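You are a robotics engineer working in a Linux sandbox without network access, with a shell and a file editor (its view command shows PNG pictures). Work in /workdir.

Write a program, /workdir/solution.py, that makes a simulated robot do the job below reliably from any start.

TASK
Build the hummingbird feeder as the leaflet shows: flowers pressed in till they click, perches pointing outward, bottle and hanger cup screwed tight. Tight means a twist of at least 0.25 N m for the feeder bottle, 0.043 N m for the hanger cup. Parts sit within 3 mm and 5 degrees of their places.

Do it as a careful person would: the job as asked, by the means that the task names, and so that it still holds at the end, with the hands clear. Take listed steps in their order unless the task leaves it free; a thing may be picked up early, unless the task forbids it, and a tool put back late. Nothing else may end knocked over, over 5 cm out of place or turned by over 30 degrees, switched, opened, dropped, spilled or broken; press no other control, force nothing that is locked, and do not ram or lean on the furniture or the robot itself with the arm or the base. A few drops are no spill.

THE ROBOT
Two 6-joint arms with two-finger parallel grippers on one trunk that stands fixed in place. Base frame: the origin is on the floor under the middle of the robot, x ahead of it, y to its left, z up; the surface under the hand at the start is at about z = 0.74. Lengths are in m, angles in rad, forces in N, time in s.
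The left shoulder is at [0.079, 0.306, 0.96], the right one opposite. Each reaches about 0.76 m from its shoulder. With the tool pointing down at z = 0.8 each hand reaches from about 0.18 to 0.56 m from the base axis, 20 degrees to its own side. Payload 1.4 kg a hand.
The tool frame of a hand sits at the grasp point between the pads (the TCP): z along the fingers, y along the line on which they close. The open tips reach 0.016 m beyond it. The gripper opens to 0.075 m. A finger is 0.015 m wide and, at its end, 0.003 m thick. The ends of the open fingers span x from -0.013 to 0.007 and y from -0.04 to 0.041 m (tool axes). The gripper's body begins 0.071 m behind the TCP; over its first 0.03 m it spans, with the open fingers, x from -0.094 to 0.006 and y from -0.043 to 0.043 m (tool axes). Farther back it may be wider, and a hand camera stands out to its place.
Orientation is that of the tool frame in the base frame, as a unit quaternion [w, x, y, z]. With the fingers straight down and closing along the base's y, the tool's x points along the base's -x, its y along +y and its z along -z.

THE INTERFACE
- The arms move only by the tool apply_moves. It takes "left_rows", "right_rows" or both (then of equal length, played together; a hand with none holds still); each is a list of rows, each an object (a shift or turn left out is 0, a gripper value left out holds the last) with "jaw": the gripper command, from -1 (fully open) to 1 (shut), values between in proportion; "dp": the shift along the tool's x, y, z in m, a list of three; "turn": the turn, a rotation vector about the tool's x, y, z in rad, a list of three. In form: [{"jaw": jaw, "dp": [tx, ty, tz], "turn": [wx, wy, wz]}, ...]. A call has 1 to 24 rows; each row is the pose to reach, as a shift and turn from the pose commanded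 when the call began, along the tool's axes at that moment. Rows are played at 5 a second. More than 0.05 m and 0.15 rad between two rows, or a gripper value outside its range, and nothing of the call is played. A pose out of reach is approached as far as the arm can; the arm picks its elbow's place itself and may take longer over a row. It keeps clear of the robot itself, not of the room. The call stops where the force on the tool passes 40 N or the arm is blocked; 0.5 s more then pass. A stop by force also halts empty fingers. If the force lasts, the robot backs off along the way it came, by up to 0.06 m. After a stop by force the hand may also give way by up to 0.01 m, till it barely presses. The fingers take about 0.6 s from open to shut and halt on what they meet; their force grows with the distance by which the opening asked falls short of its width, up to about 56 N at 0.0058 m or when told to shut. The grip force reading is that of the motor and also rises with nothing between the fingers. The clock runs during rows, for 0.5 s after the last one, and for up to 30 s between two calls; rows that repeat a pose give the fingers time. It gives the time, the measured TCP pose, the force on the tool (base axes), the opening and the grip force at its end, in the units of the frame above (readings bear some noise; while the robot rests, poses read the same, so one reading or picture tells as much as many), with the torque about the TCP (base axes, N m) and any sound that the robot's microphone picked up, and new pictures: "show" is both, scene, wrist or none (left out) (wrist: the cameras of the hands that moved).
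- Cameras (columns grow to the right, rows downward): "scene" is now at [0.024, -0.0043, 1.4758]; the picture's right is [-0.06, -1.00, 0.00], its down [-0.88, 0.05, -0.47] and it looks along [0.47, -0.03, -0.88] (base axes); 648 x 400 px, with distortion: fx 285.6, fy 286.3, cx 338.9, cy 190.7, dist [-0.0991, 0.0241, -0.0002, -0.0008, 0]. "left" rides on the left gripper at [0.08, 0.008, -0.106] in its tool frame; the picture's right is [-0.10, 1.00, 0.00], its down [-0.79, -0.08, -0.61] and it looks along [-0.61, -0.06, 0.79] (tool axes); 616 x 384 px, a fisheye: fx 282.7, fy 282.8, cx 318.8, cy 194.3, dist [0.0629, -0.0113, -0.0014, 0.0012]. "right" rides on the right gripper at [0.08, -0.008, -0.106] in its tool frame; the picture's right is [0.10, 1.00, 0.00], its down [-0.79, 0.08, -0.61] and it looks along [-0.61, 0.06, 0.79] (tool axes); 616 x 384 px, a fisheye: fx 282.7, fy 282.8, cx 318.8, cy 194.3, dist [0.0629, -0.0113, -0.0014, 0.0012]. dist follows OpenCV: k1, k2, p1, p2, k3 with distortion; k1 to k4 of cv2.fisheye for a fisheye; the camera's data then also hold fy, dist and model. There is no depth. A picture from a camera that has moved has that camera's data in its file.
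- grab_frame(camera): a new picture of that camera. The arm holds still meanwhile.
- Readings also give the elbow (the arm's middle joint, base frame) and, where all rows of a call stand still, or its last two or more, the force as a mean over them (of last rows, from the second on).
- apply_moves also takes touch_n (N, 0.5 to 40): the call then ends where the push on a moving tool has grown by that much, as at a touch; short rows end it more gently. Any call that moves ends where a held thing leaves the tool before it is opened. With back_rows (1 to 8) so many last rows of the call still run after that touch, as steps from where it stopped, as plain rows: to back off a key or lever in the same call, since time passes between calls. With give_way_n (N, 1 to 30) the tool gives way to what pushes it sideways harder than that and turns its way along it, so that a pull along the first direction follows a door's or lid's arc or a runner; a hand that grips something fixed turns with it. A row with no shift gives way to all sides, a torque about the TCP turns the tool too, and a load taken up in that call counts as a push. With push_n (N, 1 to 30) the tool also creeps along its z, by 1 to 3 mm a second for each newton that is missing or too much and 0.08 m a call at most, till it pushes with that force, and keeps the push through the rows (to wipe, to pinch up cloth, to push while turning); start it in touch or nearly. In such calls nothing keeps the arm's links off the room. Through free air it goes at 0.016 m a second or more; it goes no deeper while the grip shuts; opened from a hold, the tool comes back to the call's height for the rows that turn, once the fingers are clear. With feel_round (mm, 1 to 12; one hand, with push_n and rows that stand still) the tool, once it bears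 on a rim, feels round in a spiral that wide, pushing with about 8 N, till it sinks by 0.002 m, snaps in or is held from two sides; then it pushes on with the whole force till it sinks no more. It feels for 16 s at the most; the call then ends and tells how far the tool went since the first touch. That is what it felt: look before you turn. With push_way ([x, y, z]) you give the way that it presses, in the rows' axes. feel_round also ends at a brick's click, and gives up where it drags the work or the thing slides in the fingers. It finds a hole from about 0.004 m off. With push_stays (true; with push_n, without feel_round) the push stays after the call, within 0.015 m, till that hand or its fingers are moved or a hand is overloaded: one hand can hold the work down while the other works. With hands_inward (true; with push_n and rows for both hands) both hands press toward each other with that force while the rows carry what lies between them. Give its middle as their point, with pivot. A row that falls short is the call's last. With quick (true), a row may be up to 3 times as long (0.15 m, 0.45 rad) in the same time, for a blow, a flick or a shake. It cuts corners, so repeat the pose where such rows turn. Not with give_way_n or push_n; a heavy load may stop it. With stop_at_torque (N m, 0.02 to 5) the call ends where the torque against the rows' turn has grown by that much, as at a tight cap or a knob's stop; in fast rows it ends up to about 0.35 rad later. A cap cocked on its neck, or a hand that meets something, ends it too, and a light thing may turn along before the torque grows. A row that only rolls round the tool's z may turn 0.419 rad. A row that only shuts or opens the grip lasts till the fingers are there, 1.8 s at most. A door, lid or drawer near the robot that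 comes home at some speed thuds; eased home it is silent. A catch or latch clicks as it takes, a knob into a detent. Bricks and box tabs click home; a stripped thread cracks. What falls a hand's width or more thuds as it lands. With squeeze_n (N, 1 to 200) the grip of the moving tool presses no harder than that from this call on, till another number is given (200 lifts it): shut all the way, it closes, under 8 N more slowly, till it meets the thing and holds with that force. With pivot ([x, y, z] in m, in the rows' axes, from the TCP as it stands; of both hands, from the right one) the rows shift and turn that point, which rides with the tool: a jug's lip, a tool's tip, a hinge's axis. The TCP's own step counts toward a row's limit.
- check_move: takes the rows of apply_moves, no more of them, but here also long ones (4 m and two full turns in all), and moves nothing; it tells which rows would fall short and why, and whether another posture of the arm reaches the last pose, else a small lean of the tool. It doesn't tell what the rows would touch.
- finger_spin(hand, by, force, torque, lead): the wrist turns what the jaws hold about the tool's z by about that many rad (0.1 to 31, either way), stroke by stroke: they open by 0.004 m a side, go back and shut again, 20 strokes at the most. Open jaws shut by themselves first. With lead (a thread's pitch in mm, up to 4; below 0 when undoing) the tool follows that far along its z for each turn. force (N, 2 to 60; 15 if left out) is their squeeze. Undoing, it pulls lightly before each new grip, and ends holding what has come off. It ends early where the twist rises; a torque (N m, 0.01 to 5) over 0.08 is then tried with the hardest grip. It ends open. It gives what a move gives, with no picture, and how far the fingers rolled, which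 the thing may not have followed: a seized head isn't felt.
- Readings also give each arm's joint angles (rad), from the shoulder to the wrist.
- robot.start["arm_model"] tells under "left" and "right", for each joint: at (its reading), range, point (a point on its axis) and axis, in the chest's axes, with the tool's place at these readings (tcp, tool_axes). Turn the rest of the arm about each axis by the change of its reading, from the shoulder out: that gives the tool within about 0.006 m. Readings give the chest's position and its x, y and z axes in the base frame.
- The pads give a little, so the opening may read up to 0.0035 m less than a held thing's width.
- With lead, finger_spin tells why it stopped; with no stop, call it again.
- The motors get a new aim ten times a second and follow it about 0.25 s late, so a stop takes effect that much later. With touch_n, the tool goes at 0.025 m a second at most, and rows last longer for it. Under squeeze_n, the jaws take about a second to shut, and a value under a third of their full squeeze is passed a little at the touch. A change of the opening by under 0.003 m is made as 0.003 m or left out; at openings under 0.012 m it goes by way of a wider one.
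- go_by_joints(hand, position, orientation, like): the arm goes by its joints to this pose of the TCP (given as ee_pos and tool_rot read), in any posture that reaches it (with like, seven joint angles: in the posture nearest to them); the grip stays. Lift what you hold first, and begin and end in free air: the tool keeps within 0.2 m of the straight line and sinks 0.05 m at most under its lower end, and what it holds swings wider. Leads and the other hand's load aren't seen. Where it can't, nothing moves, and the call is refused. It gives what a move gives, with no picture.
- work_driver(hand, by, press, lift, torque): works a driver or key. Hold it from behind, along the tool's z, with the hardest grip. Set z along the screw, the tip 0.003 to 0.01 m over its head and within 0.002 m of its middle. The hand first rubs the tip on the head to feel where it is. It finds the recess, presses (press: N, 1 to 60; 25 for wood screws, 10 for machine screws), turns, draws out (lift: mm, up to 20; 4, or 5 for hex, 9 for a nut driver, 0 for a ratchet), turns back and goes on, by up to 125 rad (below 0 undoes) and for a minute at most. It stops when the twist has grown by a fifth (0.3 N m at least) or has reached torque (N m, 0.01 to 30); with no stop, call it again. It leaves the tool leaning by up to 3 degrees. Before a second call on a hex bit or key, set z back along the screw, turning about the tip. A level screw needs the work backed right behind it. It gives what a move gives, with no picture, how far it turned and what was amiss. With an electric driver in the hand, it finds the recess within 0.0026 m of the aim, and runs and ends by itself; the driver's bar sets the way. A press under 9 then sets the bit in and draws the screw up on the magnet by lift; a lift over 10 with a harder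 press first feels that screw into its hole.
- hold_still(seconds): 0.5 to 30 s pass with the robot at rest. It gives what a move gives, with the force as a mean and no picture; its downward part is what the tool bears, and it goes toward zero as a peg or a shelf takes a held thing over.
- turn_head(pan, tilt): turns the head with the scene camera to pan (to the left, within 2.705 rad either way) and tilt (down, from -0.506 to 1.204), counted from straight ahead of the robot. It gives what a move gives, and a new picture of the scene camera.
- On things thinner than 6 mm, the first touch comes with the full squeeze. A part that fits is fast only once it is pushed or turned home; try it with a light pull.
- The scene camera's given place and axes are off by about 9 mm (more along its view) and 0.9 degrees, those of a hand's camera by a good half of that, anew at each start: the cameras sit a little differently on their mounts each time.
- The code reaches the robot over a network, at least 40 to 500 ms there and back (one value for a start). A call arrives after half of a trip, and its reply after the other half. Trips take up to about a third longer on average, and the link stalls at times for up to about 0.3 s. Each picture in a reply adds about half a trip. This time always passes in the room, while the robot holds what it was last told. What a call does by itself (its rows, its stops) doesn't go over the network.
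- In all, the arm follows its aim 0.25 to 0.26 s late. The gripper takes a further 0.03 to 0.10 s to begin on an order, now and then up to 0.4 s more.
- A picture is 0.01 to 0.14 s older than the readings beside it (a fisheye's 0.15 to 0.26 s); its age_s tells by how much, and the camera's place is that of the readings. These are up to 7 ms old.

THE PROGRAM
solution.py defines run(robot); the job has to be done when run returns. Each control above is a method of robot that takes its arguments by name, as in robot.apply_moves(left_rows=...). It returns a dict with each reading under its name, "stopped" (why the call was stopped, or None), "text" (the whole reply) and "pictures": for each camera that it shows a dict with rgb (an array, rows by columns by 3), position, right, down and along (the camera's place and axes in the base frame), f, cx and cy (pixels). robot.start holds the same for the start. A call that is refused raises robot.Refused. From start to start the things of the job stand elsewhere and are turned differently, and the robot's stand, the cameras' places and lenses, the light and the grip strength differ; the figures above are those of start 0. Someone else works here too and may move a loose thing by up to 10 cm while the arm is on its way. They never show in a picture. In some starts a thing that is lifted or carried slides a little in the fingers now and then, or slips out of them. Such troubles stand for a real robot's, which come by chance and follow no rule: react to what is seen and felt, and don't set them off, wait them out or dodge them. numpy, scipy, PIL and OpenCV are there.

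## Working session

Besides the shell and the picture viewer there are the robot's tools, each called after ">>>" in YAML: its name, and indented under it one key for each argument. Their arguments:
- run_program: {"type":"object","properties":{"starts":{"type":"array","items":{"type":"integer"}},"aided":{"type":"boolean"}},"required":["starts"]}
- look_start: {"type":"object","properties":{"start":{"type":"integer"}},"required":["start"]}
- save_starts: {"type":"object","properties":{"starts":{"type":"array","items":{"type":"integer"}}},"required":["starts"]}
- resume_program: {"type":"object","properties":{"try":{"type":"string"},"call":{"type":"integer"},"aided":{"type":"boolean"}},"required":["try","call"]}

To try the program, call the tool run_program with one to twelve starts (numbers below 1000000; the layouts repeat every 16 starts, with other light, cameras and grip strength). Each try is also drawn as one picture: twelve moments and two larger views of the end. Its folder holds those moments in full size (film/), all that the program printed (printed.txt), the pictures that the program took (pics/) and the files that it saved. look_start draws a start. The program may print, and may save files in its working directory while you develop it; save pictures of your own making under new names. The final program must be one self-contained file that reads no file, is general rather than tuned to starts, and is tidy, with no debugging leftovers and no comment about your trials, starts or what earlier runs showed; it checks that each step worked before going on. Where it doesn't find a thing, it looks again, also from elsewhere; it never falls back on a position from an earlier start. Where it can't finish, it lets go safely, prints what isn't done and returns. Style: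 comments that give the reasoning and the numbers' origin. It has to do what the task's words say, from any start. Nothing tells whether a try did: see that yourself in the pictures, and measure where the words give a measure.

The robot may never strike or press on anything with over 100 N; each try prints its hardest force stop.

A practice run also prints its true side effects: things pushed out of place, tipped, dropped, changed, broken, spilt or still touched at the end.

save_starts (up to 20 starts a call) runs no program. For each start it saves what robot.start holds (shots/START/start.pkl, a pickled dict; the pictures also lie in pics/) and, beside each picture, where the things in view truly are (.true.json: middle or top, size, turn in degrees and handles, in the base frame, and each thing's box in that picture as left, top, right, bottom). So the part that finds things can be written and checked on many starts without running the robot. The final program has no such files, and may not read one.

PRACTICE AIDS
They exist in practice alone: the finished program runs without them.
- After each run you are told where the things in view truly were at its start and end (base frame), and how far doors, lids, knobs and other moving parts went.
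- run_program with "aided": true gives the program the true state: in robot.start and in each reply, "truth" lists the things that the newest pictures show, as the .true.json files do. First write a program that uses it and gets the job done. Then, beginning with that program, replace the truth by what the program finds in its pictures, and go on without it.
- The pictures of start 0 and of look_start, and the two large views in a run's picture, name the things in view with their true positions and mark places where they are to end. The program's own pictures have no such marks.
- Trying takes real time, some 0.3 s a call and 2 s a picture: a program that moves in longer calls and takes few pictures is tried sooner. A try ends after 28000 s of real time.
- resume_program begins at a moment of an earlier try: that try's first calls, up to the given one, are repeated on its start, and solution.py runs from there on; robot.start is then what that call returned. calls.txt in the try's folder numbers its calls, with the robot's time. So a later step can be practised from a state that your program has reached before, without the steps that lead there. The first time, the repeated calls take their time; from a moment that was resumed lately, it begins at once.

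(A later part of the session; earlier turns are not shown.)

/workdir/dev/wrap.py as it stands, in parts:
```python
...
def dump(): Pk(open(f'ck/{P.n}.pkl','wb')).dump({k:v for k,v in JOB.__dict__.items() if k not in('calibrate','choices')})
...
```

```bash
cd /workdir/dev; cat src/30_vision.py | sed -n '1,212p;260,290p'; cat src/40_belief.py
```

```text
# ---------------------------------------------------------------- pictures

WOOD = np.array([0.31, 0.43])  # the table's log(R/G) and log(G/B); a camera's cast is counted from it
GLARE = 0.3  # px
GRAZING = 0.39  # seen more flatly than this (a sine), the bottle's tinted wall mirrors the room and is not red


def chroma(image):
    logs = np.log(np.maximum(image, 0) + 4)  # the 4 keeps the grain of dark pixels from looking coloured
    return logs[..., 0] - logs[..., 1], logs[..., 1] - logs[..., 2]


def colour_cast(rgb):
    a, b = chroma(rgb.astype(np.float32))
    wood = (a > 0.2) & (a < 0.5) & (b > 0.3) & (b < 0.65)
    if wood.sum() < 2000:
        return np.zeros(2)
    return np.array([np.median(a[wood]), np.median(b[wood])]) - WOOD


def likeness(colour, image, cast):
    """How far (0 to 1) each pixel has that colour.  Ratios of channels, so shade does not matter.

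    Typical (a, b): red (1.4, 0.1), yellow (0.2, 1.5), green (-0.5, 0.5), copper (0.7, 0.85), the clear
    basin (0.18, 0.05), boards (0.2, 0.33).  The ramps run between these and the table's.
    """
    a, b = chroma(image)
    a, b = a - cast[0], b - cast[1]
    if colour == RED:
        return ramp(a - b, 0.25, 0.7)
    if colour == YELLOW:
        return ramp(b - a, 0.35, 0.9) * ramp(a, -0.2, -0.05)
    if colour == GREEN:
        return ramp(a, 0.1, -0.3) * ramp(b, 0.08, 0.22)
    if colour == COPPER:
        return ramp(a + b, 0.85, 1.35) * ramp(abs(a - b), 0.75, 0.45)
    if colour == CLEAR:
        return ramp(b, 0.36, 0.16) * ramp(a, 0.02, 0.1) * ramp(a - b, 0.7, 0.35)
    if colour == BOARD:
        # Light thrown back by red things shifts a by more than a board does, so only steps in this tell.
        wooden = ramp(a, 0.02, 0.1) * ramp(a, 0.7, 0.55) * ramp(b, 0.12, 0.22) * ramp(b, 0.9, 0.7)
        return wooden * np.clip((WOOD[0] - a) / 0.13, -1.5, 1.5)
    return ramp(image.max(-1), 130, 50) * (0.5 + 0.5 * ramp(b, 0.4, 0.2))  # the fingers: darker and greyer than shade


def cast_rays(triangles, rays):
    """For unit rays from the origin: distance to the nearest front-facing triangle, and its index."""
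    a, b, c = np.moveaxis(triangles, 1, 0)
    single = rays.astype(np.float32)
    inside = True
    for u, v in ((a, b), (b, c), (c, a)):
        inside = inside & (single @ np.cross(u, v).T.astype(np.float32) <= 0)
    ray, face = np.nonzero(inside)
    normal = np.cross(b - a, c - a)[face]
    depth = (normal * a[face]).sum(1) / ((normal * rays[ray]).sum(1) - 1e-20)
    order = np.argsort(-depth)
    order = order[depth[order] > 0]
    distance, index = np.full(len(rays), 9.0), np.full(len(rays), -1)
    distance[ray[order]], index[ray[order]] = depth[order], face[order]
    return distance, index


class View:
    """One picture, with its lens and the pose that its camera is believed to have had."""

    def __init__(self, picture, camera, cast):
        self.image = cv2.GaussianBlur(picture["rgb"].astype(np.float32), (0, 0), 0.6)
        self.camera, self.cast, self.pose = camera, cast, camera.pose()
        self.focal = np.array([picture["f"], picture["fy"]])
        self.middle = np.array([picture["cx"], picture["cy"]])
        self.dist, self.fisheye = np.asarray(picture["dist"], float), picture["model"] == "fisheye"

    def project(self, points):
        """Pixels of points given in the camera's frame, by OpenCV's two lens models."""
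        x, y, z = np.moveaxis(points, -1, 0)
        k = self.dist
        if self.fisheye:
            r = np.hypot(x, y) + 1e-12
            angle = np.arctan2(r, z)
            gain = angle * np.polyval([k[3], k[2], k[1], k[0], 1], angle ** 2) / r
            return np.stack([x * gain, y * gain], -1) * self.focal + self.middle
        x, y = x / z, y / z
        r2 = x * x + y * y
        gain = np.polyval([k[4], k[1], k[0], 1], r2)
        return np.stack([x * gain + 2 * k[2] * x * y + k[3] * (r2 + 2 * x * x),
                         y * gain + k[2] * (r2 + 2 * y * y) + 2 * k[3] * x * y], -1) * self.focal + self.middle

    def shows(self, points):
        """Whether points in the camera's frame are in the picture; a fisheye is black beyond 1 rad."""
        pixels = self.project(points)
        return ((unit(points)[..., 2] > 0.54) & (pixels > 4).all(-1)
                & (pixels < np.array(self.image.shape[1::-1]) - 5).all(-1))

    def sample(self, pixels):
        pixels = pixels.astype(np.float32)
        return cv2.remap(self.image, pixels[..., 0], pixels[..., 1], cv2.INTER_CUBIC)

    def from_above(self, xs, ys, z):
        """The picture as it falls on a level plane (rows along x), black where it does not reach."""
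        grid = np.stack(np.broadcast_arrays(xs[:, None], ys[None], z), -1)
        points = apply(inverse(self.pose), grid)
        return self.sample(self.project(points)) * self.shows(points)[..., None]

    def onto_plane(self, points, z):
        """Where the camera sees these points against a level plane (x and y)."""
        eye = self.pose[:3, 3]
        return eye[:2] + (points[..., :2] - eye[:2]) * (z - eye[2]) / np.minimum(points[..., 2:] - eye[2], -0.01)

    def outline(self, shape, pose, bodies):
        """Visible points, 3 px apart, on a shape's silhouette and creases.  bodies: all that may hide them.

        Gives the points in the camera's frame, the way across the edge from its nearer to its farther side,
        and the colours on these two sides.
        """
        to_camera = inverse(self.pose)

        def seen(body, body_pose):
            local = to_camera @ body_pose
            vertices = apply(local, body.vertices)
            square = -((body.normals @ local[:3, :3].T) * unit(vertices[body.faces].mean(1))).sum(1)
            return vertices, square > GRAZING * body.glossy

        def cone(body, body_pose):
            centre = apply(to_camera @ body_pose, body.centre)[0]
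            ratio = body.radius / np.linalg.norm(centre)
            return unit(centre), np.arcsin(ratio) if ratio < 1 else np.pi

        vertices, front = seen(shape, pose)
        sides = front[shape.sides]
        edge = np.flatnonzero((sides[:, 0] != sides[:, 1]) | (shape.sharp & sides.all(1)))
        a, b = vertices[shape.edges[edge, 0]], vertices[shape.edges[edge, 1]]
        length = np.linalg.norm(unit(a) - unit(b), axis=1) * self.focal[0] + 1e-9
        ends = np.cumsum(length)
        step = np.clip(ends[-1] / 150, 1.5, 3.0)
        along = np.arange(step / 2, ends[-1], step)
        k = np.searchsorted(ends, along)
        points = b[k] + (a[k] - b[k]) * ((ends[k] - along) / length[k])[:, None]
        inside = self.shows(points)
        # Where it is seen nearly end on, it is too uncertain where a tinted wall begins to mirror.
        inside &= ~shape.glossy[shape.sides[edge[k], 0]] | (abs((unit(b[k] - a[k]) * unit(points)).sum(1)) < 0.8)
        points, k = points[inside], k[inside]
        across = unit(np.cross(b[k] - a[k], points))

        axis, spread = cone(shape, pose)
        triangles, colours = [], []
        for body, body_pose in bodies:
            other_axis, other_spread = cone(body, body_pose)
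            if np.arccos(np.clip(axis @ other_axis, -1, 1)) < spread + other_spread:
                vertices, front = seen(body, body_pose)
                triangles.append(vertices[body.faces[front]])
                colours.append(body.colours[front])
        triangles, colours = np.vstack(triangles), np.concatenate(colours + [[NOTHING]])
        (d0, f0), (d1, f1) = (cast_rays(triangles, unit(unit(points) + side * 0.7 / self.focal[0] * across))
                              for side in (-1, 1))
        flip = d1 < d0
        near, far = colours[np.where(flip, f1, f0)], colours[np.where(flip, f0, f1)]
        # Just inside a rounded silhouette the surface is already several mm nearer than the edge.
        depth = np.linalg.norm(points, axis=1)
        keep = ((np.maximum(d0, d1) > depth - 2 * MM) & (np.minimum(d0, d1) > depth - 12 * MM)
                & np.isin(near, shape.colours) & (near != NOTHING)
                & ((abs(d0 - d1) > 2 * MM) | shape.sharp[edge[k]] | (near != far)))
        return points[keep], np.where(flip[:, None], -across, across)[keep], near[keep], far[keep]

    def find_edges(self, pixels, normals, near, far, reach):
        """How far along its normal each edge point's match lies in the picture, and a weight for it.

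        A match is a peak of the colour gradient where the shape's colour ends; shadows do not pass that.
        """
        offsets = np.arange(-reach - 2, reach + 2.01, 0.5)
        strip = self.sample(pixels[:, None] + normals[:, None] * offsets[:, None])
        slope = np.linalg.norm(strip[:, 2:] - strip[:, :-2], axis=2)
        before, here, after = slope[:, 2:-4], slope[:, 3:-3], slope[:, 4:-2]
        offsets = offsets[4:-4]
        own = np.zeros(strip.shape[:2])
        for colour in np.unique(near):
            own[near == colour] = likeness(colour, strip[near == colour], self.cast)
        inner, outer = own[:, :-8], own[:, 8:]
        gate = ramp(np.where((near == far)[:, None], np.maximum(inner, outer), inner - outer), 0, 0.5)
        gate = gate * ramp(here, 2, 7) * (here >= before) * (here > after)
        best = (gate * np.minimum(here, 40) ** 0.5 * np.exp(-(offsets / reach) ** 2)).argmax(1)
        pick = np.arange(len(best)), best
        bend = np.minimum(before[pick] - 2 * here[pick] + after[pick], -1e-6)
        return offsets[best] + np.clip(0.25 * (before[pick] - after[pick]) / bend, -0.3, 0.3), gate[pick]

    def measure(self, shape, pose, bodies, reach):
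        """Normal equations (6 x 6, 6) for the motion that lays the shape on its edges in the picture,
        and the counts of outline points (found, expected)."""
        points, across, near, far = self.outline(shape, pose, bodies)
        crease = near == far
        if crease.all():
            return np.zeros((6, 6)), np.zeros(6), np.zeros(2)
        pixels = self.project(points)
        slopes = np.stack([self.project(points + 1e-6 * axis) - pixels for axis in np.eye(3)], -1) / 1e-6
        tangent = unit((slopes @ np.cross(across, points)[..., None])[..., 0])
        normals = np.c_[tangent[:, 1], -tangent[:, 0]]
        pull = (normals[:, None] @ slopes)[:, 0]
        outward = np.sign((pull * across).sum(1))[:, None]
        offset, weight = self.find_edges(pixels, normals * outward, near, far, reach)
        # Creases are faint and close together, so they only count once the silhouette is in place.
        share = np.where(crease, 0.4 * (reach <= 3), 1.0)
        count = np.array([(share * (weight > 0.3) * ramp(abs(offset), 1.6, 0.6)).sum(), share.sum()])
        weight = weight * share / (1 + (offset / (0.4 * reach)) ** 2) ** 2
        # Neighbours share their errors (blur, glints, the shape's own): only so many count as independent.
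        weight *= min(1.0, (15 if shape.glossy.any() else 40) / share.sum()) / (0.2 * reach) ** 2
        pull = pull * outward @ self.pose[:3, :3].T
        rows = np.c_[pull, np.cross(apply(self.pose, points), pull), ~crease]
        normal, gradient = rows.T @ (rows * weight[:, None]), rows.T @ (weight * offset)
        # Glare can make a whole silhouette look wider or narrower, which must not pass for depth.
        swell = normal[:6, 6] / (normal[6, 6] + GLARE ** -2)
        return normal[:6, :6] - np.outer(swell, normal[6, :6]), gradient[:6] - swell * gradient[6], count


    best = []
    for _, pose in sorted(found, key=lambda entry: -entry[0]):
        if all(angle_between(pose, other) > 0.4 for other in best):
            best.append(pose)
        if len(best) == count:
            break
    return best


def match_cell(radius):
    return float(np.clip(round(radius / 14, 4), 1.5 * MM, 4 * MM))


def stamp(points, xs, ys):
    """A map over xs, ys that is 1 in and next to the cells that hold the points."""
    cells = np.round((points - [xs[0], ys[0]]) / (xs[1] - xs[0])).astype(int)
    cells = cells[(cells >= 0).all(1) & (cells < [len(xs), len(ys)]).all(1)]
    out = np.zeros((len(xs), len(ys)), np.uint8)
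    out[cells[:, 0], cells[:, 1]] = 1
    return cv2.dilate(out, np.ones((3, 3), np.uint8))


# ---------------------------------------------------------------- the estimate

class Belief:
    """The joint covariance of all estimated quantities."""

    def __init__(self):
        self.nodes, self.covariance = [], np.zeros((0, 0))

    def add(self, node, size):
        start = len(self.covariance)
        self.covariance = np.pad(self.covariance, (0, size))
        self.nodes.append(node)
        return slice(start, start + size)

    def step(self, normal, gradient):
        """One Gauss-Newton step of the iterated Kalman update; gives the covariance that it would leave."""
        drift = np.concatenate([node.drift() for node in self.nodes])
        after = np.linalg.solve(np.eye(len(drift)) + self.covariance @ normal, self.covariance)
        change = after @ (gradient + normal @ drift) - drift
        for node in self.nodes:
            node.step(change[node.slot])
        return (after + after.T) / 2

    def accept(self, covariance):
        self.covariance = covariance
        for node in self.nodes:
            node.prior = node.value


def spread(lengths, angles):
    return np.r_[np.broadcast_to(lengths, 3), np.broadcast_to(angles, 3)]


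class Node:
    """A frame whose pose in its parent frame is estimated."""

    def __init__(self, belief, parent, value, deviation):
        self.belief, self.slot = belief, belief.add(self, len(deviation))
        self.reset(parent, value, deviation)

    def reset(self, parent, value, deviation):
        self.parent, self.value, self.prior = parent, value, value
        self.belief.covariance[self.slot] = self.belief.covariance[:, self.slot] = 0
        self.loosen(deviation)

    def blur(self, deviation):
        return np.diag(np.square(deviation))

    def loosen(self, deviation):
        self.belief.covariance[self.slot, self.slot] += self.blur(deviation)

    def pose(self):
        return self.value if self.parent is None else self.parent.pose() @ self.value

    def motions(self):
        return adjoint(self.pose())

    def jacobian(self):
        """How the frame moves (about the base frame's origin) with each estimated quantity."""
        out = np.zeros((6, len(self.belief.covariance))) if self.parent is None else self.parent.jacobian()
        out[:, self.slot] += self.motions()
        return out

    def drift(self):
        return to_twist(inverse(self.prior) @ self.value)

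    def step(self, change):
        self.value = self.value @ from_twist(change)
```

```bash
cd /workdir/dev; cat src/80_plans.py src/87_sliding.py src/88_screwing.py
```

```text
# ---------------------------------------------------------------- choosing grips

BACK = 0.035  # the fingers come to a grip, and leave it, straight along themselves from this far
LIFT = 0.03
LEAST = 1.2 * MM  # the tightest clearance that is planned for fingers
# In a tight spot grips are varied: less deep, nearer to an edge of the pads, leaning between their 15 degree steps.
TWEAKS = combos(shift(z=[0, -2 * MM]), shift([0, -4 * MM, 4 * MM]), turn(Y, np.array([0, 5, -5]) * DEG))
# What is tried in turn, with the clearance asked; at the last a finger may brush a neighbour.
TIERS = ((TWEAKS[:1], 3 * MM), (TWEAKS, LEAST), (TWEAKS, -2.5 * MM))
HANDOVER = 2.5  # its cost, against those of tight or awkward grips
# The giver's hand poses that are tried for a hand-over: in front of the robot, a little above the table.
MEETINGS = combos(shift([0.33, 0.41]), shift(y=[-0.1, 0, 0.1]), shift(z=TABLE + np.array([0.09, 0.15])), all_turns(70, 10))


Pick = namedtuple("Pick", "cost thing arm index grip width opening")


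def awkwardness(postures, clearance, least=LEAST):
    """A cost for tight spots and for postures near the arm's limits; infinite where it does not go at all."""
    free = leeway(postures).min(-1)
    return np.where((free > 0.06) & (clearance > least), 2 * ramp(free, 0.35, 0.06) + np.maximum(6 - clearance / MM, 0) ** 2 / 8, np.inf)


def along(poses, distances):
    return poses[..., None, :, :] @ shift(z=-np.asarray(distances))


def lift_off(thing):
    """Up, and near the robot also forward, because its deck overhangs the table."""
    return shift(0.025 * ramp(thing.middle()[0] - DECK[0], 0.09, 0.04), 0, LIFT)


class Planner(Finder):
    """Which hand takes a part, and how, so that it can be mounted; by way of the other hand if need be."""

    def hand_clearance(self, arm, postures, openings, without):
        """The least clearance over each row of postures (n, m, 6), with each row's opening."""
        least = np.full(len(postures), -1.0)
        for opening in np.unique(openings):
            rows = np.flatnonzero((openings == opening) & (leeway(postures).min(-1) > 0.06))
            for some in np.array_split(rows, len(rows) // 100 + 1):
                centres, radii = arm_spheres(arm.joints.frames(postures[some]), opening)
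                least[some] = np.minimum(self.clearance(centres, radii, without, 6 * MM), from_refusal(arm, postures[some], opening)).min(-1)
        return least

    def picks(self, arm, thing, tweaks, least):
        """All ways to take a thing where it lies: the best variant of each grip, wide open or barely."""
        grips = thing.kind.grips
        poses = thing.pose() @ grips.poses
        # Fingers that point upward, or close steeply, would be in the table.
        index = np.flatnonzero((poses[:, 2, 2] < 0.1) & (abs(poses[:, 2, 1]) * (grips.widths / 2 + 4 * MM) < poses[:, 2, 3] - TABLE))
        index = index[leeway(arm.solve(poses[index])) > -0.1]
        varied, widths = combos(grips.poses[index], tweaks), np.repeat(grips.widths[index], len(tweaks))
        poses = thing.pose() @ varied
        postures = arm.solve(np.concatenate([along(poses, [0, 0.012, BACK]), (lift_off(thing) @ poses)[:, None]], 1))
        openings = np.minimum(widths + [[16 * MM], [9 * MM]], FULL_OPENING)
        costs = np.array([awkwardness(postures, self.hand_clearance(arm, postures, some, [thing]), least) for some in openings])
        for row, k in zip(*np.nonzero(np.isfinite(costs))):
            gap = grips.gap(thing.shape, along(varied[k], [0, 0.01, 0.02]), openings[row, k]).min()
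            costs[row, k] += 0.6 * row + ramp(gap, 4 * MM, 0) + 1.5 * (1 + poses[k, 2, 2]) if gap > 0 else np.inf
        # Where the hand already is, it has had the best look.
        costs += 1.5 * ramp(abs(np.nan_to_num(postures[:, 2]) - arm.q).max(-1), 0.15, 0.5)
        costs = costs.reshape(2, len(index), len(tweaks)) + 0.15 * np.linalg.norm(to_twist(tweaks) / spread(MM, 0.05), axis=1)
        if thing.kind.screwed:
            costs[:, grips.mounts[index], 1:] = np.inf
        extra, out = grips.costs + thing.trouble(arm), []
        for n in np.flatnonzero(np.isfinite(costs).any((0, 2))):
            row, tweak = np.unravel_index(costs[:, n].argmin(), (2, len(tweaks)))
            k = n * len(tweaks) + tweak
            out.append(Pick(costs[row, n, tweak] + extra[index[n]], thing, arm, index[n], varied[k], widths[k], openings[row, k]))
        return out

    def all_picks(self, things):
        """The picks of the first tier that has any that have not failed yet, cheapest first."""
        for tier in TIERS:
            picks = sorted((pick for thing in things for arm in self.arms for pick in self.picks(arm, thing, *tier)), key=lambda pick: pick.cost)
            if any(pick.thing.trouble(pick.arm)[pick.index] < 4 for pick in picks):
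                break
        return picks

    def puts(self, arm, thing, grips, widths, seats):
        """For each grip: what it costs to mount the thing with it, and the best of the seats (basin's frame)."""
        poses = (self.basin.pose() @ seats)[None] @ grips[:, None]
        flat = poses.reshape(-1, 4, 4)
        postures = arm.solve(np.concatenate([along(flat, [0, 0.015, BACK]), (shift(z=LIFT) @ flat)[:, None]], 1))
        openings = np.repeat(widths, len(seats)) + 7 * MM
        costs = awkwardness(postures, self.hand_clearance(arm, postures, openings, [thing])) + 5 * (1 + flat[:, 2, 2])
        # A camera that is nearly level with the part sees neither the seat nor, behind the collar, the part.
        steepness = unit((flat @ arm.camera.value)[:, :3, 3] - flat[:, :3, 3])[:, 2]
        costs += np.where(steepness > 0.25, 8 * ramp(steepness, 0.5, 0.1), np.inf)
        costs = costs.reshape(len(grips), len(seats))
        if thing.kind.screwed:  # the seats run counterclockwise; the hand needs room to turn the other way
            blocked = np.isinf(costs)
            costs += 0.5 * blocked.sum(1, keepdims=True) + 2 * sum(np.roll(blocked, k, 1).astype(int) for k in (1, 2, 3))
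        return costs.min(1), seats[costs.argmin(1)]

    def meetings(self, giver):
        postures = giver.solve(MEETINGS)
        good = leeway(postures) > 0.2
        centres, radii = arm_spheres(giver.joints.frames(postures[good]), 0.04)
        good[good] = np.minimum(self.clearance(centres, radii), from_refusal(giver, postures[good], 0.04)) > 0.9 * ROOM
        return MEETINGS[good], postures[good]

    def meeting(self, giver, thing, grip, other_grip, choices):
        """The cost of a hand-over between two grips, and the giver's posture for it."""
        taker, (poses, postures) = giver.other, choices
        parts = poses @ inverse(grip)
        takes = taker.solve(along(parts @ other_grip, [0, BACK]))
        backs = giver.solve(poses @ shift(z=-BACK))
        # Low, and not over the basin, in case the part should drop.
        costs = (awkwardness(np.concatenate([takes, postures[:, None], backs[:, None]], 1), ROOM) + (parts[:, 2, 3] - TABLE) / 0.12
                 + ramp(np.linalg.norm(parts[:, :2, 3] - self.basin.pose()[:2, 3], axis=1), 0.14, 0.08)
                 + 2 * ramp(parts[:, 0, 3] - self.edge, 0.08, 0))
        for k in np.argsort(costs)[:12]:
            if np.isinf(costs[k]):
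                break
            centres, radii = arm_spheres(taker.joints.frames(takes[k]), FULL_OPENING)
            own_centres, own_radii = arm_spheres(giver.joints.frames(postures[k]), 0.04)
            links = len(LINK_SPHERES)
            apart = min(gaps(centres[:, -links:], radii[-links:], own_centres, own_radii).min(),
                        gaps(centres, radii, own_centres[-links:], own_radii[-links:]).min())
            points = apply(parts[k], thing.shape.skin(8 * MM)[0])
            if min(apart, self.clearance(centres, radii, [thing]).min(), self.clearance(points, 0.005, [thing]),
                   from_refusal(taker, takes[k], FULL_OPENING).min()) > 0.9 * ROOM:
                return costs[k], postures[k]
        return np.inf, None

    @staticmethod
    def share(grip, width, other_grips, other_widths):
        """The gap between two hands on one part: both shut, as the second comes open, and as the first leaves open."""
        out = []
        for other, other_width in zip(inverse(grip) @ other_grips, other_widths):
            least = -1.0
            if other[2, 2] < 0.55:  # nearer to parallel than this, the grippers' bodies always meet
                shut, other_shut = hand_spheres(width), hand_spheres(other_width)
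                least = gaps(apply(other, other_shut[:, :3]), other_shut[:, 3], shut[:, :3], shut[:, 3]).min()
                for first, second, pose in ((width, other_width + 11 * MM, other), (other_width, width + 8 * MM, inverse(other))):
                    still, moving = hand_spheres(first), hand_spheres(second)
                    if least > 0:
                        least = min(least, gaps(apply(along(pose, [0, 0.01, 0.022]), moving[:, :3]), moving[:, 3], still[:, :3], still[:, 3]).min())
            out.append(least)
        return np.array(out)

    def onward(self, giver, thing, grip, width, goals, depth):
        """The cheapest way on from a grip by hand-overs: its cost, the taker's grip and the giver's posture.

        goals: for each arm, what it costs to mount the thing with each grip.
        """
        taker, grips = giver.other, thing.kind.grips
        costs = goals[taker].copy() if depth == 1 else grips.costs.copy()
        usable = np.flatnonzero(np.isfinite(costs))
        between = self.share(grip, width, grips.poses[usable], grips.widths[usable])
        costs[usable] += np.where(between > 0, 3 * ramp(between, 7 * MM, 1.5 * MM) + 4 * ramp(between, 3 * MM, 0), np.inf)
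        best = np.inf, None, None
        for k in np.argsort(costs)[:8 if depth == 1 else 25]:
            if costs[k] + HANDOVER * depth >= best[0]:
                break
            cost, posture = self.meeting(giver, thing, grip, grips.poses[k], self.choices[giver])
            if depth > 1 and np.isfinite(cost):
                cost += self.onward(taker, thing, grips.poses[k], grips.widths[k], goals, depth - 1)[0]
            best = min(best, (costs[k] + cost + HANDOVER, k, posture), key=lambda way: way[0])
        return best

    def goals(self, thing, seats):
        """What it costs each arm to mount a thing with each of its grips."""
        grips, costs = thing.kind.grips, {}
        self.choices = {arm: self.meetings(arm) for arm in self.arms}
        for arm in self.arms:
            costs[arm] = np.full(len(grips.poses), np.inf)
            costs[arm][grips.mounts] = self.puts(arm, thing, grips.poses[grips.mounts], grips.widths[grips.mounts], seats)[0]
        self.mounter = min(self.arms, key=lambda arm: costs[arm].min())
        return costs

    def plan(self, things, goals):
        """The pick that leads to mounting one of the things most easily.

        Failing that, any pick: the part is then laid down again, nearer to the hand that can mount it.
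        """
        floor, picks = min(costs.min() for costs in goals.values()), self.all_picks(things)
        if np.isinf(floor) or not picks:
            return None
        least, best = min(((pick.cost + goals[pick.arm][pick.index], pick) for pick in picks), key=lambda way: way[0])
        for depth, count in ((1, 60), (2, 6)):
            fitting = [pick for pick in picks if np.isfinite(goals[pick.arm.other if depth == 1 else pick.arm]).any()]
            for pick in fitting[:count] if depth == 1 or np.isinf(least) else ():
                if pick.cost + HANDOVER * depth + floor + 1 < least:
                    cost = pick.cost + self.onward(pick.arm, pick.thing, pick.grip, pick.width, goals, depth)[0]
                    least, best = min((least, best), (cost, pick), key=lambda way: way[0])
        return best


# ---------------------------------------------------------------- sliding the basin

SHOULDERS = np.array([[0.06, 0.3], [0.06, -0.3]])
PERCH_SEATS = turn(Z, THIRDS) @ shift(SOCKET_CIRCLE * MM, 0, 0.0034)
# Where the perches will be, and the fingers that set them.
APRON = apply(PERCH_SEATS, np.array([[33, -21, 25], [33, 0, 25], [33, 21, 25], [0, -20, 25], [0, 20, 25]]) * MM).reshape(-1, 3)


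class Sliding(Handling):
    """The basin is slid by one of its sockets to where the hands can work on it."""

    shunned = ()  # its poses at which the work has failed again and again

    def unease(self, poses, reach, apron):
        """A cost for each place of the basin: 1 for each cm by which the nearer arm is farther off than reach."""
        radii = np.sort(np.linalg.norm(poses[:, None, :2, 3] - SHOULDERS, axis=2), 1)
        costs = 100 * np.maximum(radii[:, 0] - reach, 0) + 20 * np.maximum(radii[:, 1] - reach - 0.07, 0)
        costs += 100 * np.maximum(max(self.edge + 0.08, DECK[0] + 0.175) - poses[:, 0, 3], 0) ** 0.7
        for pose in self.shunned:
            costs += 5 * ramp(np.linalg.norm(poses[:, :3, 3] - pose[:3, 3], axis=1) / 0.06 + angle_between(poses, pose) / 0.8, 1, 0)
        if apron:
            costs += 8 * ramp(self.clearance(apply(poses, APRON), 0.0, self.family(self.basin), 0.03, False), 0.03, 0)
        return costs

    def slide_path(self, target):
        """The basin's poses straight to a target, or None if it would touch something on the way."""
        start = self.basin.pose()
        way, yaw = target[:3, 3] - start[:3, 3], to_twist(inverse(start) @ target)[5]
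        length = np.linalg.norm(way) + 0.1 * abs(yaw)
        shares = eased(int(length / 0.008) + 3)
        poses = shift(*(shares[:, None] * way).T) @ start @ turn(Z, shares * yaw)
        points = np.vstack([apply(local, shape.skin(8 * MM)[0]) for shape, local in self.members(self.basin)])
        points = points[np.hypot(points[:, 0], points[:, 1]) > 0.052]
        gap = self.clearance(apply(poses[::2], points), 0.0, self.family(self.basin), table=False)
        needed = np.minimum(0.012, gap[0] - 2 * MM + 0.3 * length * shares[::2])  # from a tight spot it has to gain room
        return poses if (gap > needed).all() and gap[-1] > 0.012 else None

    def plan_slide(self, reach, apron):
        """The best slide that is worth its trouble, as the pick and the basin's poses; or None."""
        start, steps = self.basin.pose(), np.arange(-12, 13) * 0.02
        targets = combos(shift(steps[:18]), shift(y=steps), start, turn(Z, np.array([0, -25, 25, -50, 50]) * DEG))
        costs = (self.unease(targets, reach, apron) + np.linalg.norm(targets[:, :3, 3] - start[:3, 3], axis=1) / 0.06
                 + angle_between(targets, start))
        worth = np.flatnonzero(costs < self.unease(start[None], reach, apron)[0] - 1.5)
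        picks = self.all_picks([self.basin])[:30] if len(worth) else []
        for index in worth[np.argsort(costs[worth])][:600]:
            poses = self.slide_path(targets[index])
            for pick in picks if poses is not None else ():
                hands = np.concatenate([poses[::3] @ pick.grip, along(poses[-1] @ pick.grip, [0, BACK])])
                if self.hand_clearance(pick.arm, pick.arm.solve(hands)[None], np.array([pick.opening]), self.family(self.basin))[0] > 4 * MM:
                    return pick, poses

    def bring_near(self, reach, apron):
        """Slide the basin, in up to three legs, while that gains anything."""
        for _ in range(3):
            slide = self.plan_slide(reach, apron)
            if slide is None:
                return
            pick, poses = slide
            arm = pick.arm
            self.park(arm.other)
            self.grasp(pick)
            grip = inverse(self.basin.pose()) @ arm.pose()
            try:
                arm.follow(arm.solve_near(poses @ grip))
            finally:
                self.basin.stand(arm.pose() @ inverse(grip), 4 * MM)
            self.open_up(arm)
            self.back_off(arm)
            self.sight(arm, self.basin)
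# ---------------------------------------------------------------- screwing

# Nothing but the table's friction holds the basin: it turns along at about 0.025 N m for each N that the hand
# pushes down.  So the push sets the twist, and no thread can be overdone.
RUNNING_PUSH = 7
SEATED = 0.1  # N m over the free-running twist: half of what that push allows, and four times the reading's noise
CHUNK, NUDGE = 22.5 * DEG, 9 * DEG  # the turns between two readings while the part runs down, and once it is seated


class Screwing(Sliding):
    """The hand turns about the thread's true axis, which the robot's own spin would miss by some degrees."""

    def on_axis(self, headings, height):
        """Hand poses straight over the basin's middle, at a height over its foot."""
        basin = self.basin.pose()
        return basin @ shift(z=height) @ turn(Z, headings - heading(basin)) @ DOWN

    def height_of(self, arm):
        return (inverse(self.basin.pose()) @ arm.pose())[2, 3]

    def sweep(self, arm, height):
        """How far the hand can turn from where it is: clockwise, and back."""
        angles = np.arange(-48, 49) * 5 * DEG
        postures = arm.solve(self.on_axis(heading(arm.pose() @ DOWN) + angles, height))
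        good = self.hand_clearance(arm, postures[:, None], np.full(len(angles), FULL_OPENING), self.family(self.basin)) > 5 * MM
        good[48] = True
        breaks = np.cumsum(~good)
        run = angles[good & (breaks == breaks[48])]
        return -run[0], run[-1]

    def swing(self, arm, angle, height):
        """The postures for a turn on the axis, clockwise, at up to 0.13 rad a row."""
        headings = heading(arm.pose() @ DOWN) - angle * eased(int(abs(angle) / 0.09) + 2)
        return arm.solve_near(self.on_axis(headings, height))

    def turn_down(self, arm, angle, push):
        """Turn the gripped part while pushing it down; gives how far the hand has turned."""
        before, postures = arm.pose(), self.swing(arm, angle, self.height_of(arm))
        aims = arm.leading(postures) + arm.winding(np.vstack([postures, postures[-1:]]), before[:3, 3], -push * Z)
        arm.play(arm.spaced(aims))
        return to_twist(inverse(before) @ arm.pose())[5]

    def regrip(self, arm, thing, step):
        """Open, turn back as far as the arm can, and shut again."""
        thread, width = step.thread, arm.span
        arm.relax()
        arm.set_jaw(width + 20 * MM)
        back = (self.sweep(arm, thread.grip)[1] + 1e-6) // thread.facet * thread.facet
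        if back == 0:
            raise Failed(f"the {arm.side} arm has no room to turn the {thing.kind.name}")
        goal = heading(arm.pose() @ DOWN) + back
        arm.follow(self.swing(arm, -back, thread.grip))
        self.observe(arm.view(), self.basin)
        arm.settle(np.eye(4), self.on_axis(goal, thread.grip), FOR_GRIP)
        self.close_on(arm, thing, width)

    def screw(self, arm, thing, step):
        """Run a part down its thread, which has caught as it was set on, and tighten it.

        Tells whether that took about as many turns as the thread has.
        """
        thread, twists, firm, room = step.thread, [0.03] * 5, 0, None
        while thing.turned < (thread.turns + 1.5) * 2 * np.pi:
            # Past the thread's length the basin must be turning along unfelt, on a slick spot.
            push = thread.pushes[firm - 1] if firm else RUNNING_PUSH * (1 + ramp(thing.turned / (2 * np.pi) - thread.turns, 0.1, 0.4))
            if room is None:
                room = self.sweep(arm, self.height_of(arm))[0]
                arm.press(arm.pose()[:3, 3], -push * Z)
            if room < NUDGE:
                self.regrip(arm, thing, step)
                room = None
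                continue
            angle = min(room, NUDGE if firm else CHUNK)
            if firm:
                arm.set_jaw(0, squeeze_n=thread.squeeze)
                arm.press(arm.pose()[:3, 3], -push * Z)
            turned, room = self.turn_down(arm, angle, push), room - angle
            if not arm.gripping():
                raise Failed(f"the {thing.kind.name} has slipped out of the fingers")
            rise = arm.twist - np.median(twists)
            if firm and rise > thread.twist:
                thing.loosen(spread((0, 0, thread.pitch * thread.turns / 3), 0))
                return thing.turned > 0.75 * thread.turns * 2 * np.pi
            firm = firm + 1 if rise > SEATED else 0
            if firm > len(thread.pushes):
                break
            if not firm:
                twists.append(arm.twist)
                thing.turned += turned
                height = thread.pitch * max(thread.turns - thing.turned / (2 * np.pi), 0)
                pose = self.basin.pose() @ step.seats[0] @ shift(z=height) @ turn(Z, heading(thing.value) - turned)
                thing.put(self.basin, pose, step.play, SLACK_MOUNTED)
        raise Failed(f"the {thing.kind.name} does not get tight")
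```

```bash
cd /workdir/dev; cat build.py undef.py; awk 'length>120{print FILENAME":"FNR": "length}' src/*.py | wc -l;  awk 'length>125{print FILENAME":"FNR": "length}' src/*.py | wc -l; python3 -c "import black" ; python3 -c "import pyflakes"; python3 -c "import pycodestyle"
```

```text
import glob,os
def source(): return ''.join(open(f).read() for f in sorted(glob.glob('/workdir/dev/src/*.py'))).rstrip()+'\n'
def build():
    s=source();p='/workdir/dev/sol.py'
    if not os.path.exists(p) or open(p).read()!=s: open(p,'w').write(s)
build()
"""poor man's pyflakes: undefined globals / attributes, unused names"""
import ast,sys,builtins,re
s=open(sys.argv[1]).read();t=ast.parse(s)
st=set(dir(builtins));ld={};at={};ats=set()
for n in ast.walk(t):
    if isinstance(n,ast.Name):
        if isinstance(n.ctx,ast.Load): ld[n.id]=n.lineno
        else: st.add(n.id)
    elif isinstance(n,(ast.FunctionDef,ast.ClassDef)): st.add(n.name);ats.add(n.name)
    elif isinstance(n,ast.arg): st.add(n.arg)
    elif isinstance(n,ast.alias): st.add(n.asname or n.name)
    elif isinstance(n,ast.ExceptHandler) and n.name: st.add(n.name)
    elif isinstance(n,ast.Attribute):
        if isinstance(n.ctx,ast.Store): ats.add(n.attr)
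        elif isinstance(n.value,ast.Name) and n.value.id in('self','arm','job','giver','taker'): at[n.attr]=n.lineno
print('undefined',{k:v for k,v in ld.items() if k not in st},{k:v for k,v in at.items() if k not in ats and k not in st})
print('unused',[k for k in (st|ats)-set(dir(builtins)) if len(re.findall(r'\b'+k+r'\b',s))<2])
79
50Traceback (most recent call last):
  File "<string>", line 1, in <module>
    import black
ModuleNotFoundError: No module named 'black'
Traceback (most recent call last):
  File "<string>", line 1, in <module>
    import pyflakes
ModuleNotFoundError: No module named 'pyflakes'
Traceback (most recent call last):
  File "<string>", line 1, in <module>
    import pycodestyle
ModuleNotFoundError: No module named 'pycodestyle'
```

```bash
cd /workdir/dev; cp -r src ../tmp/src_049pre; cat > wrapl.py <<'E'
"""break long lines inside brackets"""
import glob,io,tokenize,ast,sys
LIM=120
def once(src,skip):
    lines=src.split('\n');toks=list(tokenize.generate_tokens(io.StringIO(src).readline))
    stack=[];cands={}
    for i,t in enumerate(toks):
        r,c=t.start
        if stack and len(lines[r-1])>LIM and toks[i-1].start[0]==r and t.type not in(tokenize.COMMENT,tokenize.NL):
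            prev=toks[i-1]
            pen=None
            if t.string in('for',) and t.type==tokenize.NAME: pen=0
            elif prev.string==',' and t.string not in ')]}': pen=1
            elif t.string in('if','else','and','or') and t.type==tokenize.NAME: pen=1.5
            elif t.string in('+','-','@','&','|') and lines[r-1][c-1]==' ' and lines[r-1][c+1]==' ': pen=2
            if pen is not None:
                br=stack[-1];ind=br[1]+1
                if c<=LIM and ind+len(lines[r-1])-c<=LIM and ind<c-10 and br[0]==r or (br[0]<r and c<=LIM and ind+len(lines[r-1])-c<=LIM):
                    cands.setdefault(r,[]).append((len(stack)*3+pen+ind/40-c/100,c,ind))
        if t.type==tokenize.OP and t.string in '([{': stack.append(t.start)
        elif t.type==tokenize.OP and t.string in ')]}': stack.pop()
    for r in sorted(cands):
        if '#' in lines[r-1] or lines[r-1] in skip: continue
        _,c,ind=min(cands[r])
        if ind>62: continue
        l=lines[r-1];lines[r-1:r]=[l[:c].rstrip(),' '*ind+l[c:]]
        return '\n'.join(lines)
for f in sorted(glob.glob('src/*.py')):
    s=s0=open(f).read()
    while 1:
        t=once(s,())
        if t is None: break
        s=t
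    assert ast.dump(ast.parse(s))==ast.dump(ast.parse(s0))
    open(f,'w').write(s)
E
python3 wrapl.py; diff -r ../tmp/src_049pre src | grep '^>' | cut -c3-; echo ------; awk 'length>120{print FILENAME":"FNR":"$0}' src/*.py | sed 's/^src.//;s/_[a-z]*.py//'
```

```text
    wall = [(neck, 0), (neck, neck_top), (shoulder, neck_top + 0.1),
            *((belly, z) for z in np.linspace(belly0, belly1, 5)), (crown, crown_top)]
    return Shape([(lathe(wall, 64), TINTED),
                  (lathe([(cap, crown_top + 0.01), (cap, cap_top), (stud, cap_top), (stud, top)], 20), RED)])
    wall = [(bore, 9), (bore, 0), (boss, 0), (boss, under), (outer, under), (outer, rim), (inner, rim),
            (inner, under + 2)]
def perch_board_shape(pitch=76.6, socket_y=18.2, outer=10, inner=5.9, socket_top=23.8, post_y=-16.3, post_x=6,
                      post=3.9, top=28.6):
    return np.swapaxes(np.concatenate([np.cross(frames[..., :3, 3][..., [0, 1, 2, 3, 4, 4], :], axes), axes], -1), -1,
                       -2)
        super().__init__(belief, foot, usual,
                         np.r_[25, 15, 15, 35, 25, 35, 0, 0.5, 1.2, 2.5, 2.5, 2.5, 0, 0, 0, 2, 2, 1.5, 1.2] * 1e-3)
        told = frame(Rotation.from_quat(np.roll(reply[self.side + "_tool_rot"], -1)).as_matrix(),
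                     reply[self.side + "_ee_pos"])
        q = q + np.linalg.solve(rows.T @ rows + np.eye(6) / 0.0006 ** 2,
                                rows.T @ (weights * to_twist(inverse(frames[5]) @ told)))
            twist[3:] = last = min(twist[3:], twist[3:] - 2 * np.pi * unit(twist[3:]),
                                   key=lambda way: np.linalg.norm(way - last))
        return {self.side + "_rows": [{"dp": t[:3].tolist(), "turn": t[3:].tolist(),
                                       "jaw": 1 - 2 * self.jaw / FULL_OPENING}
        postures = np.vstack([np.linspace(a, b, 24 // len(corners) + 1)[1:]
                              for a, b in zip([self.q] + corners, corners)])
        return self.winding(q, apply(self.read_pose(q) @ self.held.value, self.held.shape.centre)[0],
                            self.held.kind.weight * Z)
        miss = to_twist(inverse(self.read_pose(self.q))
                        @ self.read_pose(self.q + lag - np.clip(lag, -2 * FRICTION, 2 * FRICTION)))
            count = 12 * max(np.linalg.norm(steps[:, :3], axis=1).max() / 0.04,
                             np.linalg.norm(steps[:, 3:], axis=1).max() / 0.13)
             spots=[((x, y, 15), turn(Z, angle), 16.6, 5.5, NEVER)
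                    for (x, y), angle in zip(on_thirds(SOCKET_CIRCLE + 3), THIRDS)])
              spots=[((0, 0, z), half_turn(4), 55, 10, mount)
                     for z, mount in ((42, NEVER), (56, NEVER), (80, NEVER), (108, STRAIGHT))]
HAND_BODY = Shape([(prism(oblong(-94, 6, -43, 43), -101, -57), NOTHING),
                   (prism(ring(32, 10, (-44, 0)), -200, -100), NOTHING)])
        return sum((3 * ramp(angle_between(poses, pick.grip), 0.7, 0) for pick in self.failed if pick.arm is arm),
                   np.zeros(len(poses)))
        errors = near @ np.c_[np.diag(spread(0.6 * MM, tilt)), spread(4 * MM * sight, 0),
                              spread(0, 0.06 * np.cross(Z, sight))]
        clouds = [apply(part.pose(), part.shape.skin(spacing)[0])
                  for part in self.parts if part.known and part not in without]
        fit = max((Fit(view, fingers, [], start @ inverse(view.pose) @ arm.pose(), prior, (8, 6, 4, 3, 2, 2))
                   for start in starts),
                starts += list(pose @ from_twist(1.5 * np.vstack([np.eye(6), -np.eye(6)]) * thing.slack
                                                 @ thing.give().T))
        score, pose = max([(score, pose)] + [entry for entry in twins if entry[0] > score + 0.08],
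                          key=lambda entry: entry[0])
                score, pose = max((score, pose), self.judge(views, thing.shape, start, flat),
                                  key=lambda entry: entry[0])
        doubt = prior = np.diag((spread((0.01, 0.01, 2 * MM), (0.005, 0.005, 0.1)) if flat
                                 else spread(8 * MM, 0.25)) ** 2)
        gap = np.minimum(np.minimum(z - TABLE + 2 * MM if table else 1, np.minimum(wall, from_deck(centres))) - radii,
                         limit)
        postures = np.vstack([np.linspace(a, b, int(abs(b - a).max() / 0.045) + 2)
                              for a, b in zip(corners, corners[1:])])
        raised = [[[]] + [[q] for q in arm.solve(np.vstack([lifts @ pose, pose @ shift(z=[-0.045])])) if leeway(q) > 0]
                  for pose in poses]
        ways = sorted(((a, b) for a in raised[0] for b in raised[1]),
                      key=lambda way: (np.array([len(way[0]), len(way[1])]) != low).sum())
        turns = combos(turn(Z, circle(12)), turn(Y, np.array([10, -15, -35]) * DEG),
                       turn(X, np.array([-25, 0, 25]) * DEG), DOWN)
        aims = [np.array([0, -np.sin(up), np.cos(up)]) * distance * k for up in (0.15, 0.32, 0.48)
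                for k in (1, 1.15, 1.35, 1.6)]
            match = sum(cv2.filter2D(slope, -1, kernel, borderType=cv2.BORDER_CONSTANT)
                        for slope, kernel in zip(slopes, rim))
                if in_sight and likeness(thing.kind.colour, view.sample(view.project(points)[None]),
                                         view.cast).mean() < 0.12:
            ranked = [(rank, place) for kind in dict.fromkeys(thing.kind for thing in missing)
                      for rank, place in enumerate(find(view, kind))
MEETINGS = combos(shift([0.33, 0.41]), shift(y=[-0.1, 0, 0.1]), shift(z=TABLE + np.array([0.09, 0.15])),
                  all_turns(70, 10))
    return np.where((free > 0.06) & (clearance > least),
                    2 * ramp(free, 0.35, 0.06) + np.maximum(6 - clearance / MM, 0) ** 2 / 8, np.inf)
                least[some] = np.minimum(self.clearance(centres, radii, without, 6 * MM),
                                         from_refusal(arm, postures[some], opening)).min(-1)
        index = np.flatnonzero((poses[:, 2, 2] < 0.1)
                               & (abs(poses[:, 2, 1]) * (grips.widths / 2 + 4 * MM) < poses[:, 2, 3] - TABLE))
        costs = np.array([awkwardness(postures, self.hand_clearance(arm, postures, some, [thing]), least)
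                          for some in openings])
        costs = costs.reshape(2, len(index),
                              len(tweaks)) + 0.15 * np.linalg.norm(to_twist(tweaks) / spread(MM, 0.05), axis=1)
            out.append(Pick(costs[row, n, tweak] + extra[index[n]], thing, arm, index[n], varied[k], widths[k],
                            openings[row, k]))
            picks = sorted((pick for thing in things for arm in self.arms for pick in self.picks(arm, thing, *tier)),
                           key=lambda pick: pick.cost)
        costs = (awkwardness(np.concatenate([takes, postures[:, None], backs[:, None]], 1), ROOM)
                 + (parts[:, 2, 3] - TABLE) / 0.12
                for first, second, pose in ((width, other_width + 11 * MM, other),
                                            (other_width, width + 8 * MM, inverse(other))):
                        least = min(least, gaps(apply(along(pose, [0, 0.01, 0.022]), moving[:, :3]), moving[:, 3],
                                                still[:, :3], still[:, 3]).min())
        costs[usable] += np.where(between > 0, 3 * ramp(between, 7 * MM, 1.5 * MM) + 4 * ramp(between, 3 * MM, 0),
                                  np.inf)
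            costs[arm][grips.mounts] = self.puts(arm, thing, grips.poses[grips.mounts], grips.widths[grips.mounts],
                                                 seats)[0]
        self.places = chance.standard_t(5, (600, 3)) * [1.1 * MM, 1.1 * MM,
                                                        0.7 * MM] + chance.normal(0, 2 * MM, (600, 1)) * sight
            if np.linalg.norm(target[:3, 3]
                              - planned[:3, 3]) > leave * 6 * MM or angle_between(target, planned) > leave * 0.12:
        spots = spots[self.clearance(spots[:, None, :3, 3] + [0, 0, TABLE + 0.02], thing.shape.radius,
                                     table=False) > 0.9 * ROOM]
        turns = combos(turn(Z, circle(8)), turn(Y, np.array([0, -30, 30, -60]) * DEG),
                       turn(X, np.array([0, -30, 30]) * DEG), DOWN, thing.value)
        return {one for view, reach in views
                for one, far in ((self.basin, MOVED), (thing, reach)) if self.observe(view, one, far)}
            if np.linalg.norm(self.basin.pose()[:3, 3]
                              - planned[:3, 3]) > 0.02 or angle_between(self.basin.pose(), planned) > 0.25:
APRON = apply(PERCH_SEATS,
              np.array([[33, -21, 25], [33, 0, 25], [33, 21, 25], [0, -20, 25], [0, 20, 25]]) * MM).reshape(-1, 3)
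            costs += 5 * ramp(np.linalg.norm(poses[:, :3, 3] - pose[:3, 3], axis=1) / 0.06
                              + angle_between(poses, pose) / 0.8, 1, 0)
                if self.hand_clearance(pick.arm, pick.arm.solve(hands)[None], np.array([pick.opening]),
                                       self.family(self.basin))[0] > 4 * MM:
        good = self.hand_clearance(arm, postures[:, None], np.full(len(angles), FULL_OPENING),
                                   self.family(self.basin)) > 5 * MM
FLOWER_STEPS = [Step(f"flower {k + 1}", FLOWER,
                     turn(Z, angle) @ shift(TUBE_CIRCLE * MM, 0, 0.0195) @ turn(Z, circle(12)),
STAGES = [(COVER_STEPS, 0.48, False), (FLOWER_STEPS, 0.41, True), (PERCH_STEPS, 0.39, True),
          (BOTTLE_STEPS, 0.41, True), (CUP_STEPS, 0.41, True)]
------
50:11:SHORT_MOVE = np.array([0.8, 1.05, 0.7, 0.85, 0.85, 0.75])  # the share of that which shows in moves of a millimetre or two
50:272:        return np.r_[force, torque + np.cross(point, force)] @ joint_motions(self.sign, self.joints.frames(postures)) / STIFFNESS
55:30:    lie any way.  level: it normally stands flat.  squeeze, weight: in N.  twins: poses that look nearly like its own."""
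55:91:        """Its motions for shifts along and turns about the axes in which it gives: at its middle, its seat or the pads."""
60:33:        """Reflections shift a glossy outline and change its width, which looks like depth; seen end on, it tells no tilt."""
60:95:            normal, gradient = normal + rows.T @ weight @ rows, gradient + rows.T @ (own.T @ node_gradient - weight @ miss)
60:133:        others, tight, slack = self.bodies(family), self.doubt(thing, view.camera), thing.blur(thing.slack) * (reach > 0)
60:179:        """Which of these unplaced things lies at a place, and how, by the last two views.  The arm has not moved since."""
70:67:        """Whether a path keeps its distance.  Near the ends, given as (place, clearance), it only has to gain on theirs."""
70:88:        """Free ways through tight places: from each end grows a tree of random steps, mostly upward, till they see each other."""
75:45:        # The floor can have the table's colour, so the edge is counted from the leaflets, which stand 0.335 m behind it.
75:92:        slopes = np.array(np.gradient(ndimage.gaussian_filter(likeness(BOARD, view.from_above(xs, ys, plane), view.cast), 1.2)))
80:102:            costs += 0.5 * blocked.sum(1, keepdims=True) + 2 * sum(np.roll(blocked, k, 1).astype(int) for k in (1, 2, 3))
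85:110:        giver.hand.loosen(spread(2.5 * MM, 0.015))  # the two arms were only calibrated against each other near the table
85:249:            if thing.kind.screwed and arm.load() > thing.kind.weight + 0.6 * BASIN.weight:  # the thread had caught after all
87:39:        needed = np.minimum(0.012, gap[0] - 2 * MM + 0.3 * length * shares[::2])  # from a tight spot it has to gain room
88:66:            push = thread.pushes[firm - 1] if firm else RUNNING_PUSH * (1 + ramp(thing.turned / (2 * np.pi) - thread.turns, 0.1, 0.4))
90:50:        return thing.known and thing.kind is step.kind and aside < 3.5 * MM and height < step.inside and angle < 12 * DEG
90:62:        """Whether a part is seen on its seat, by these arms or else from other sides.  If no look shows it, it is lost."""
90:172:        square = pose @ turn(Z, heading(inverse(pose) @ seat)) @ inverse(pose)  # a peg that is turned in its socket jams
```

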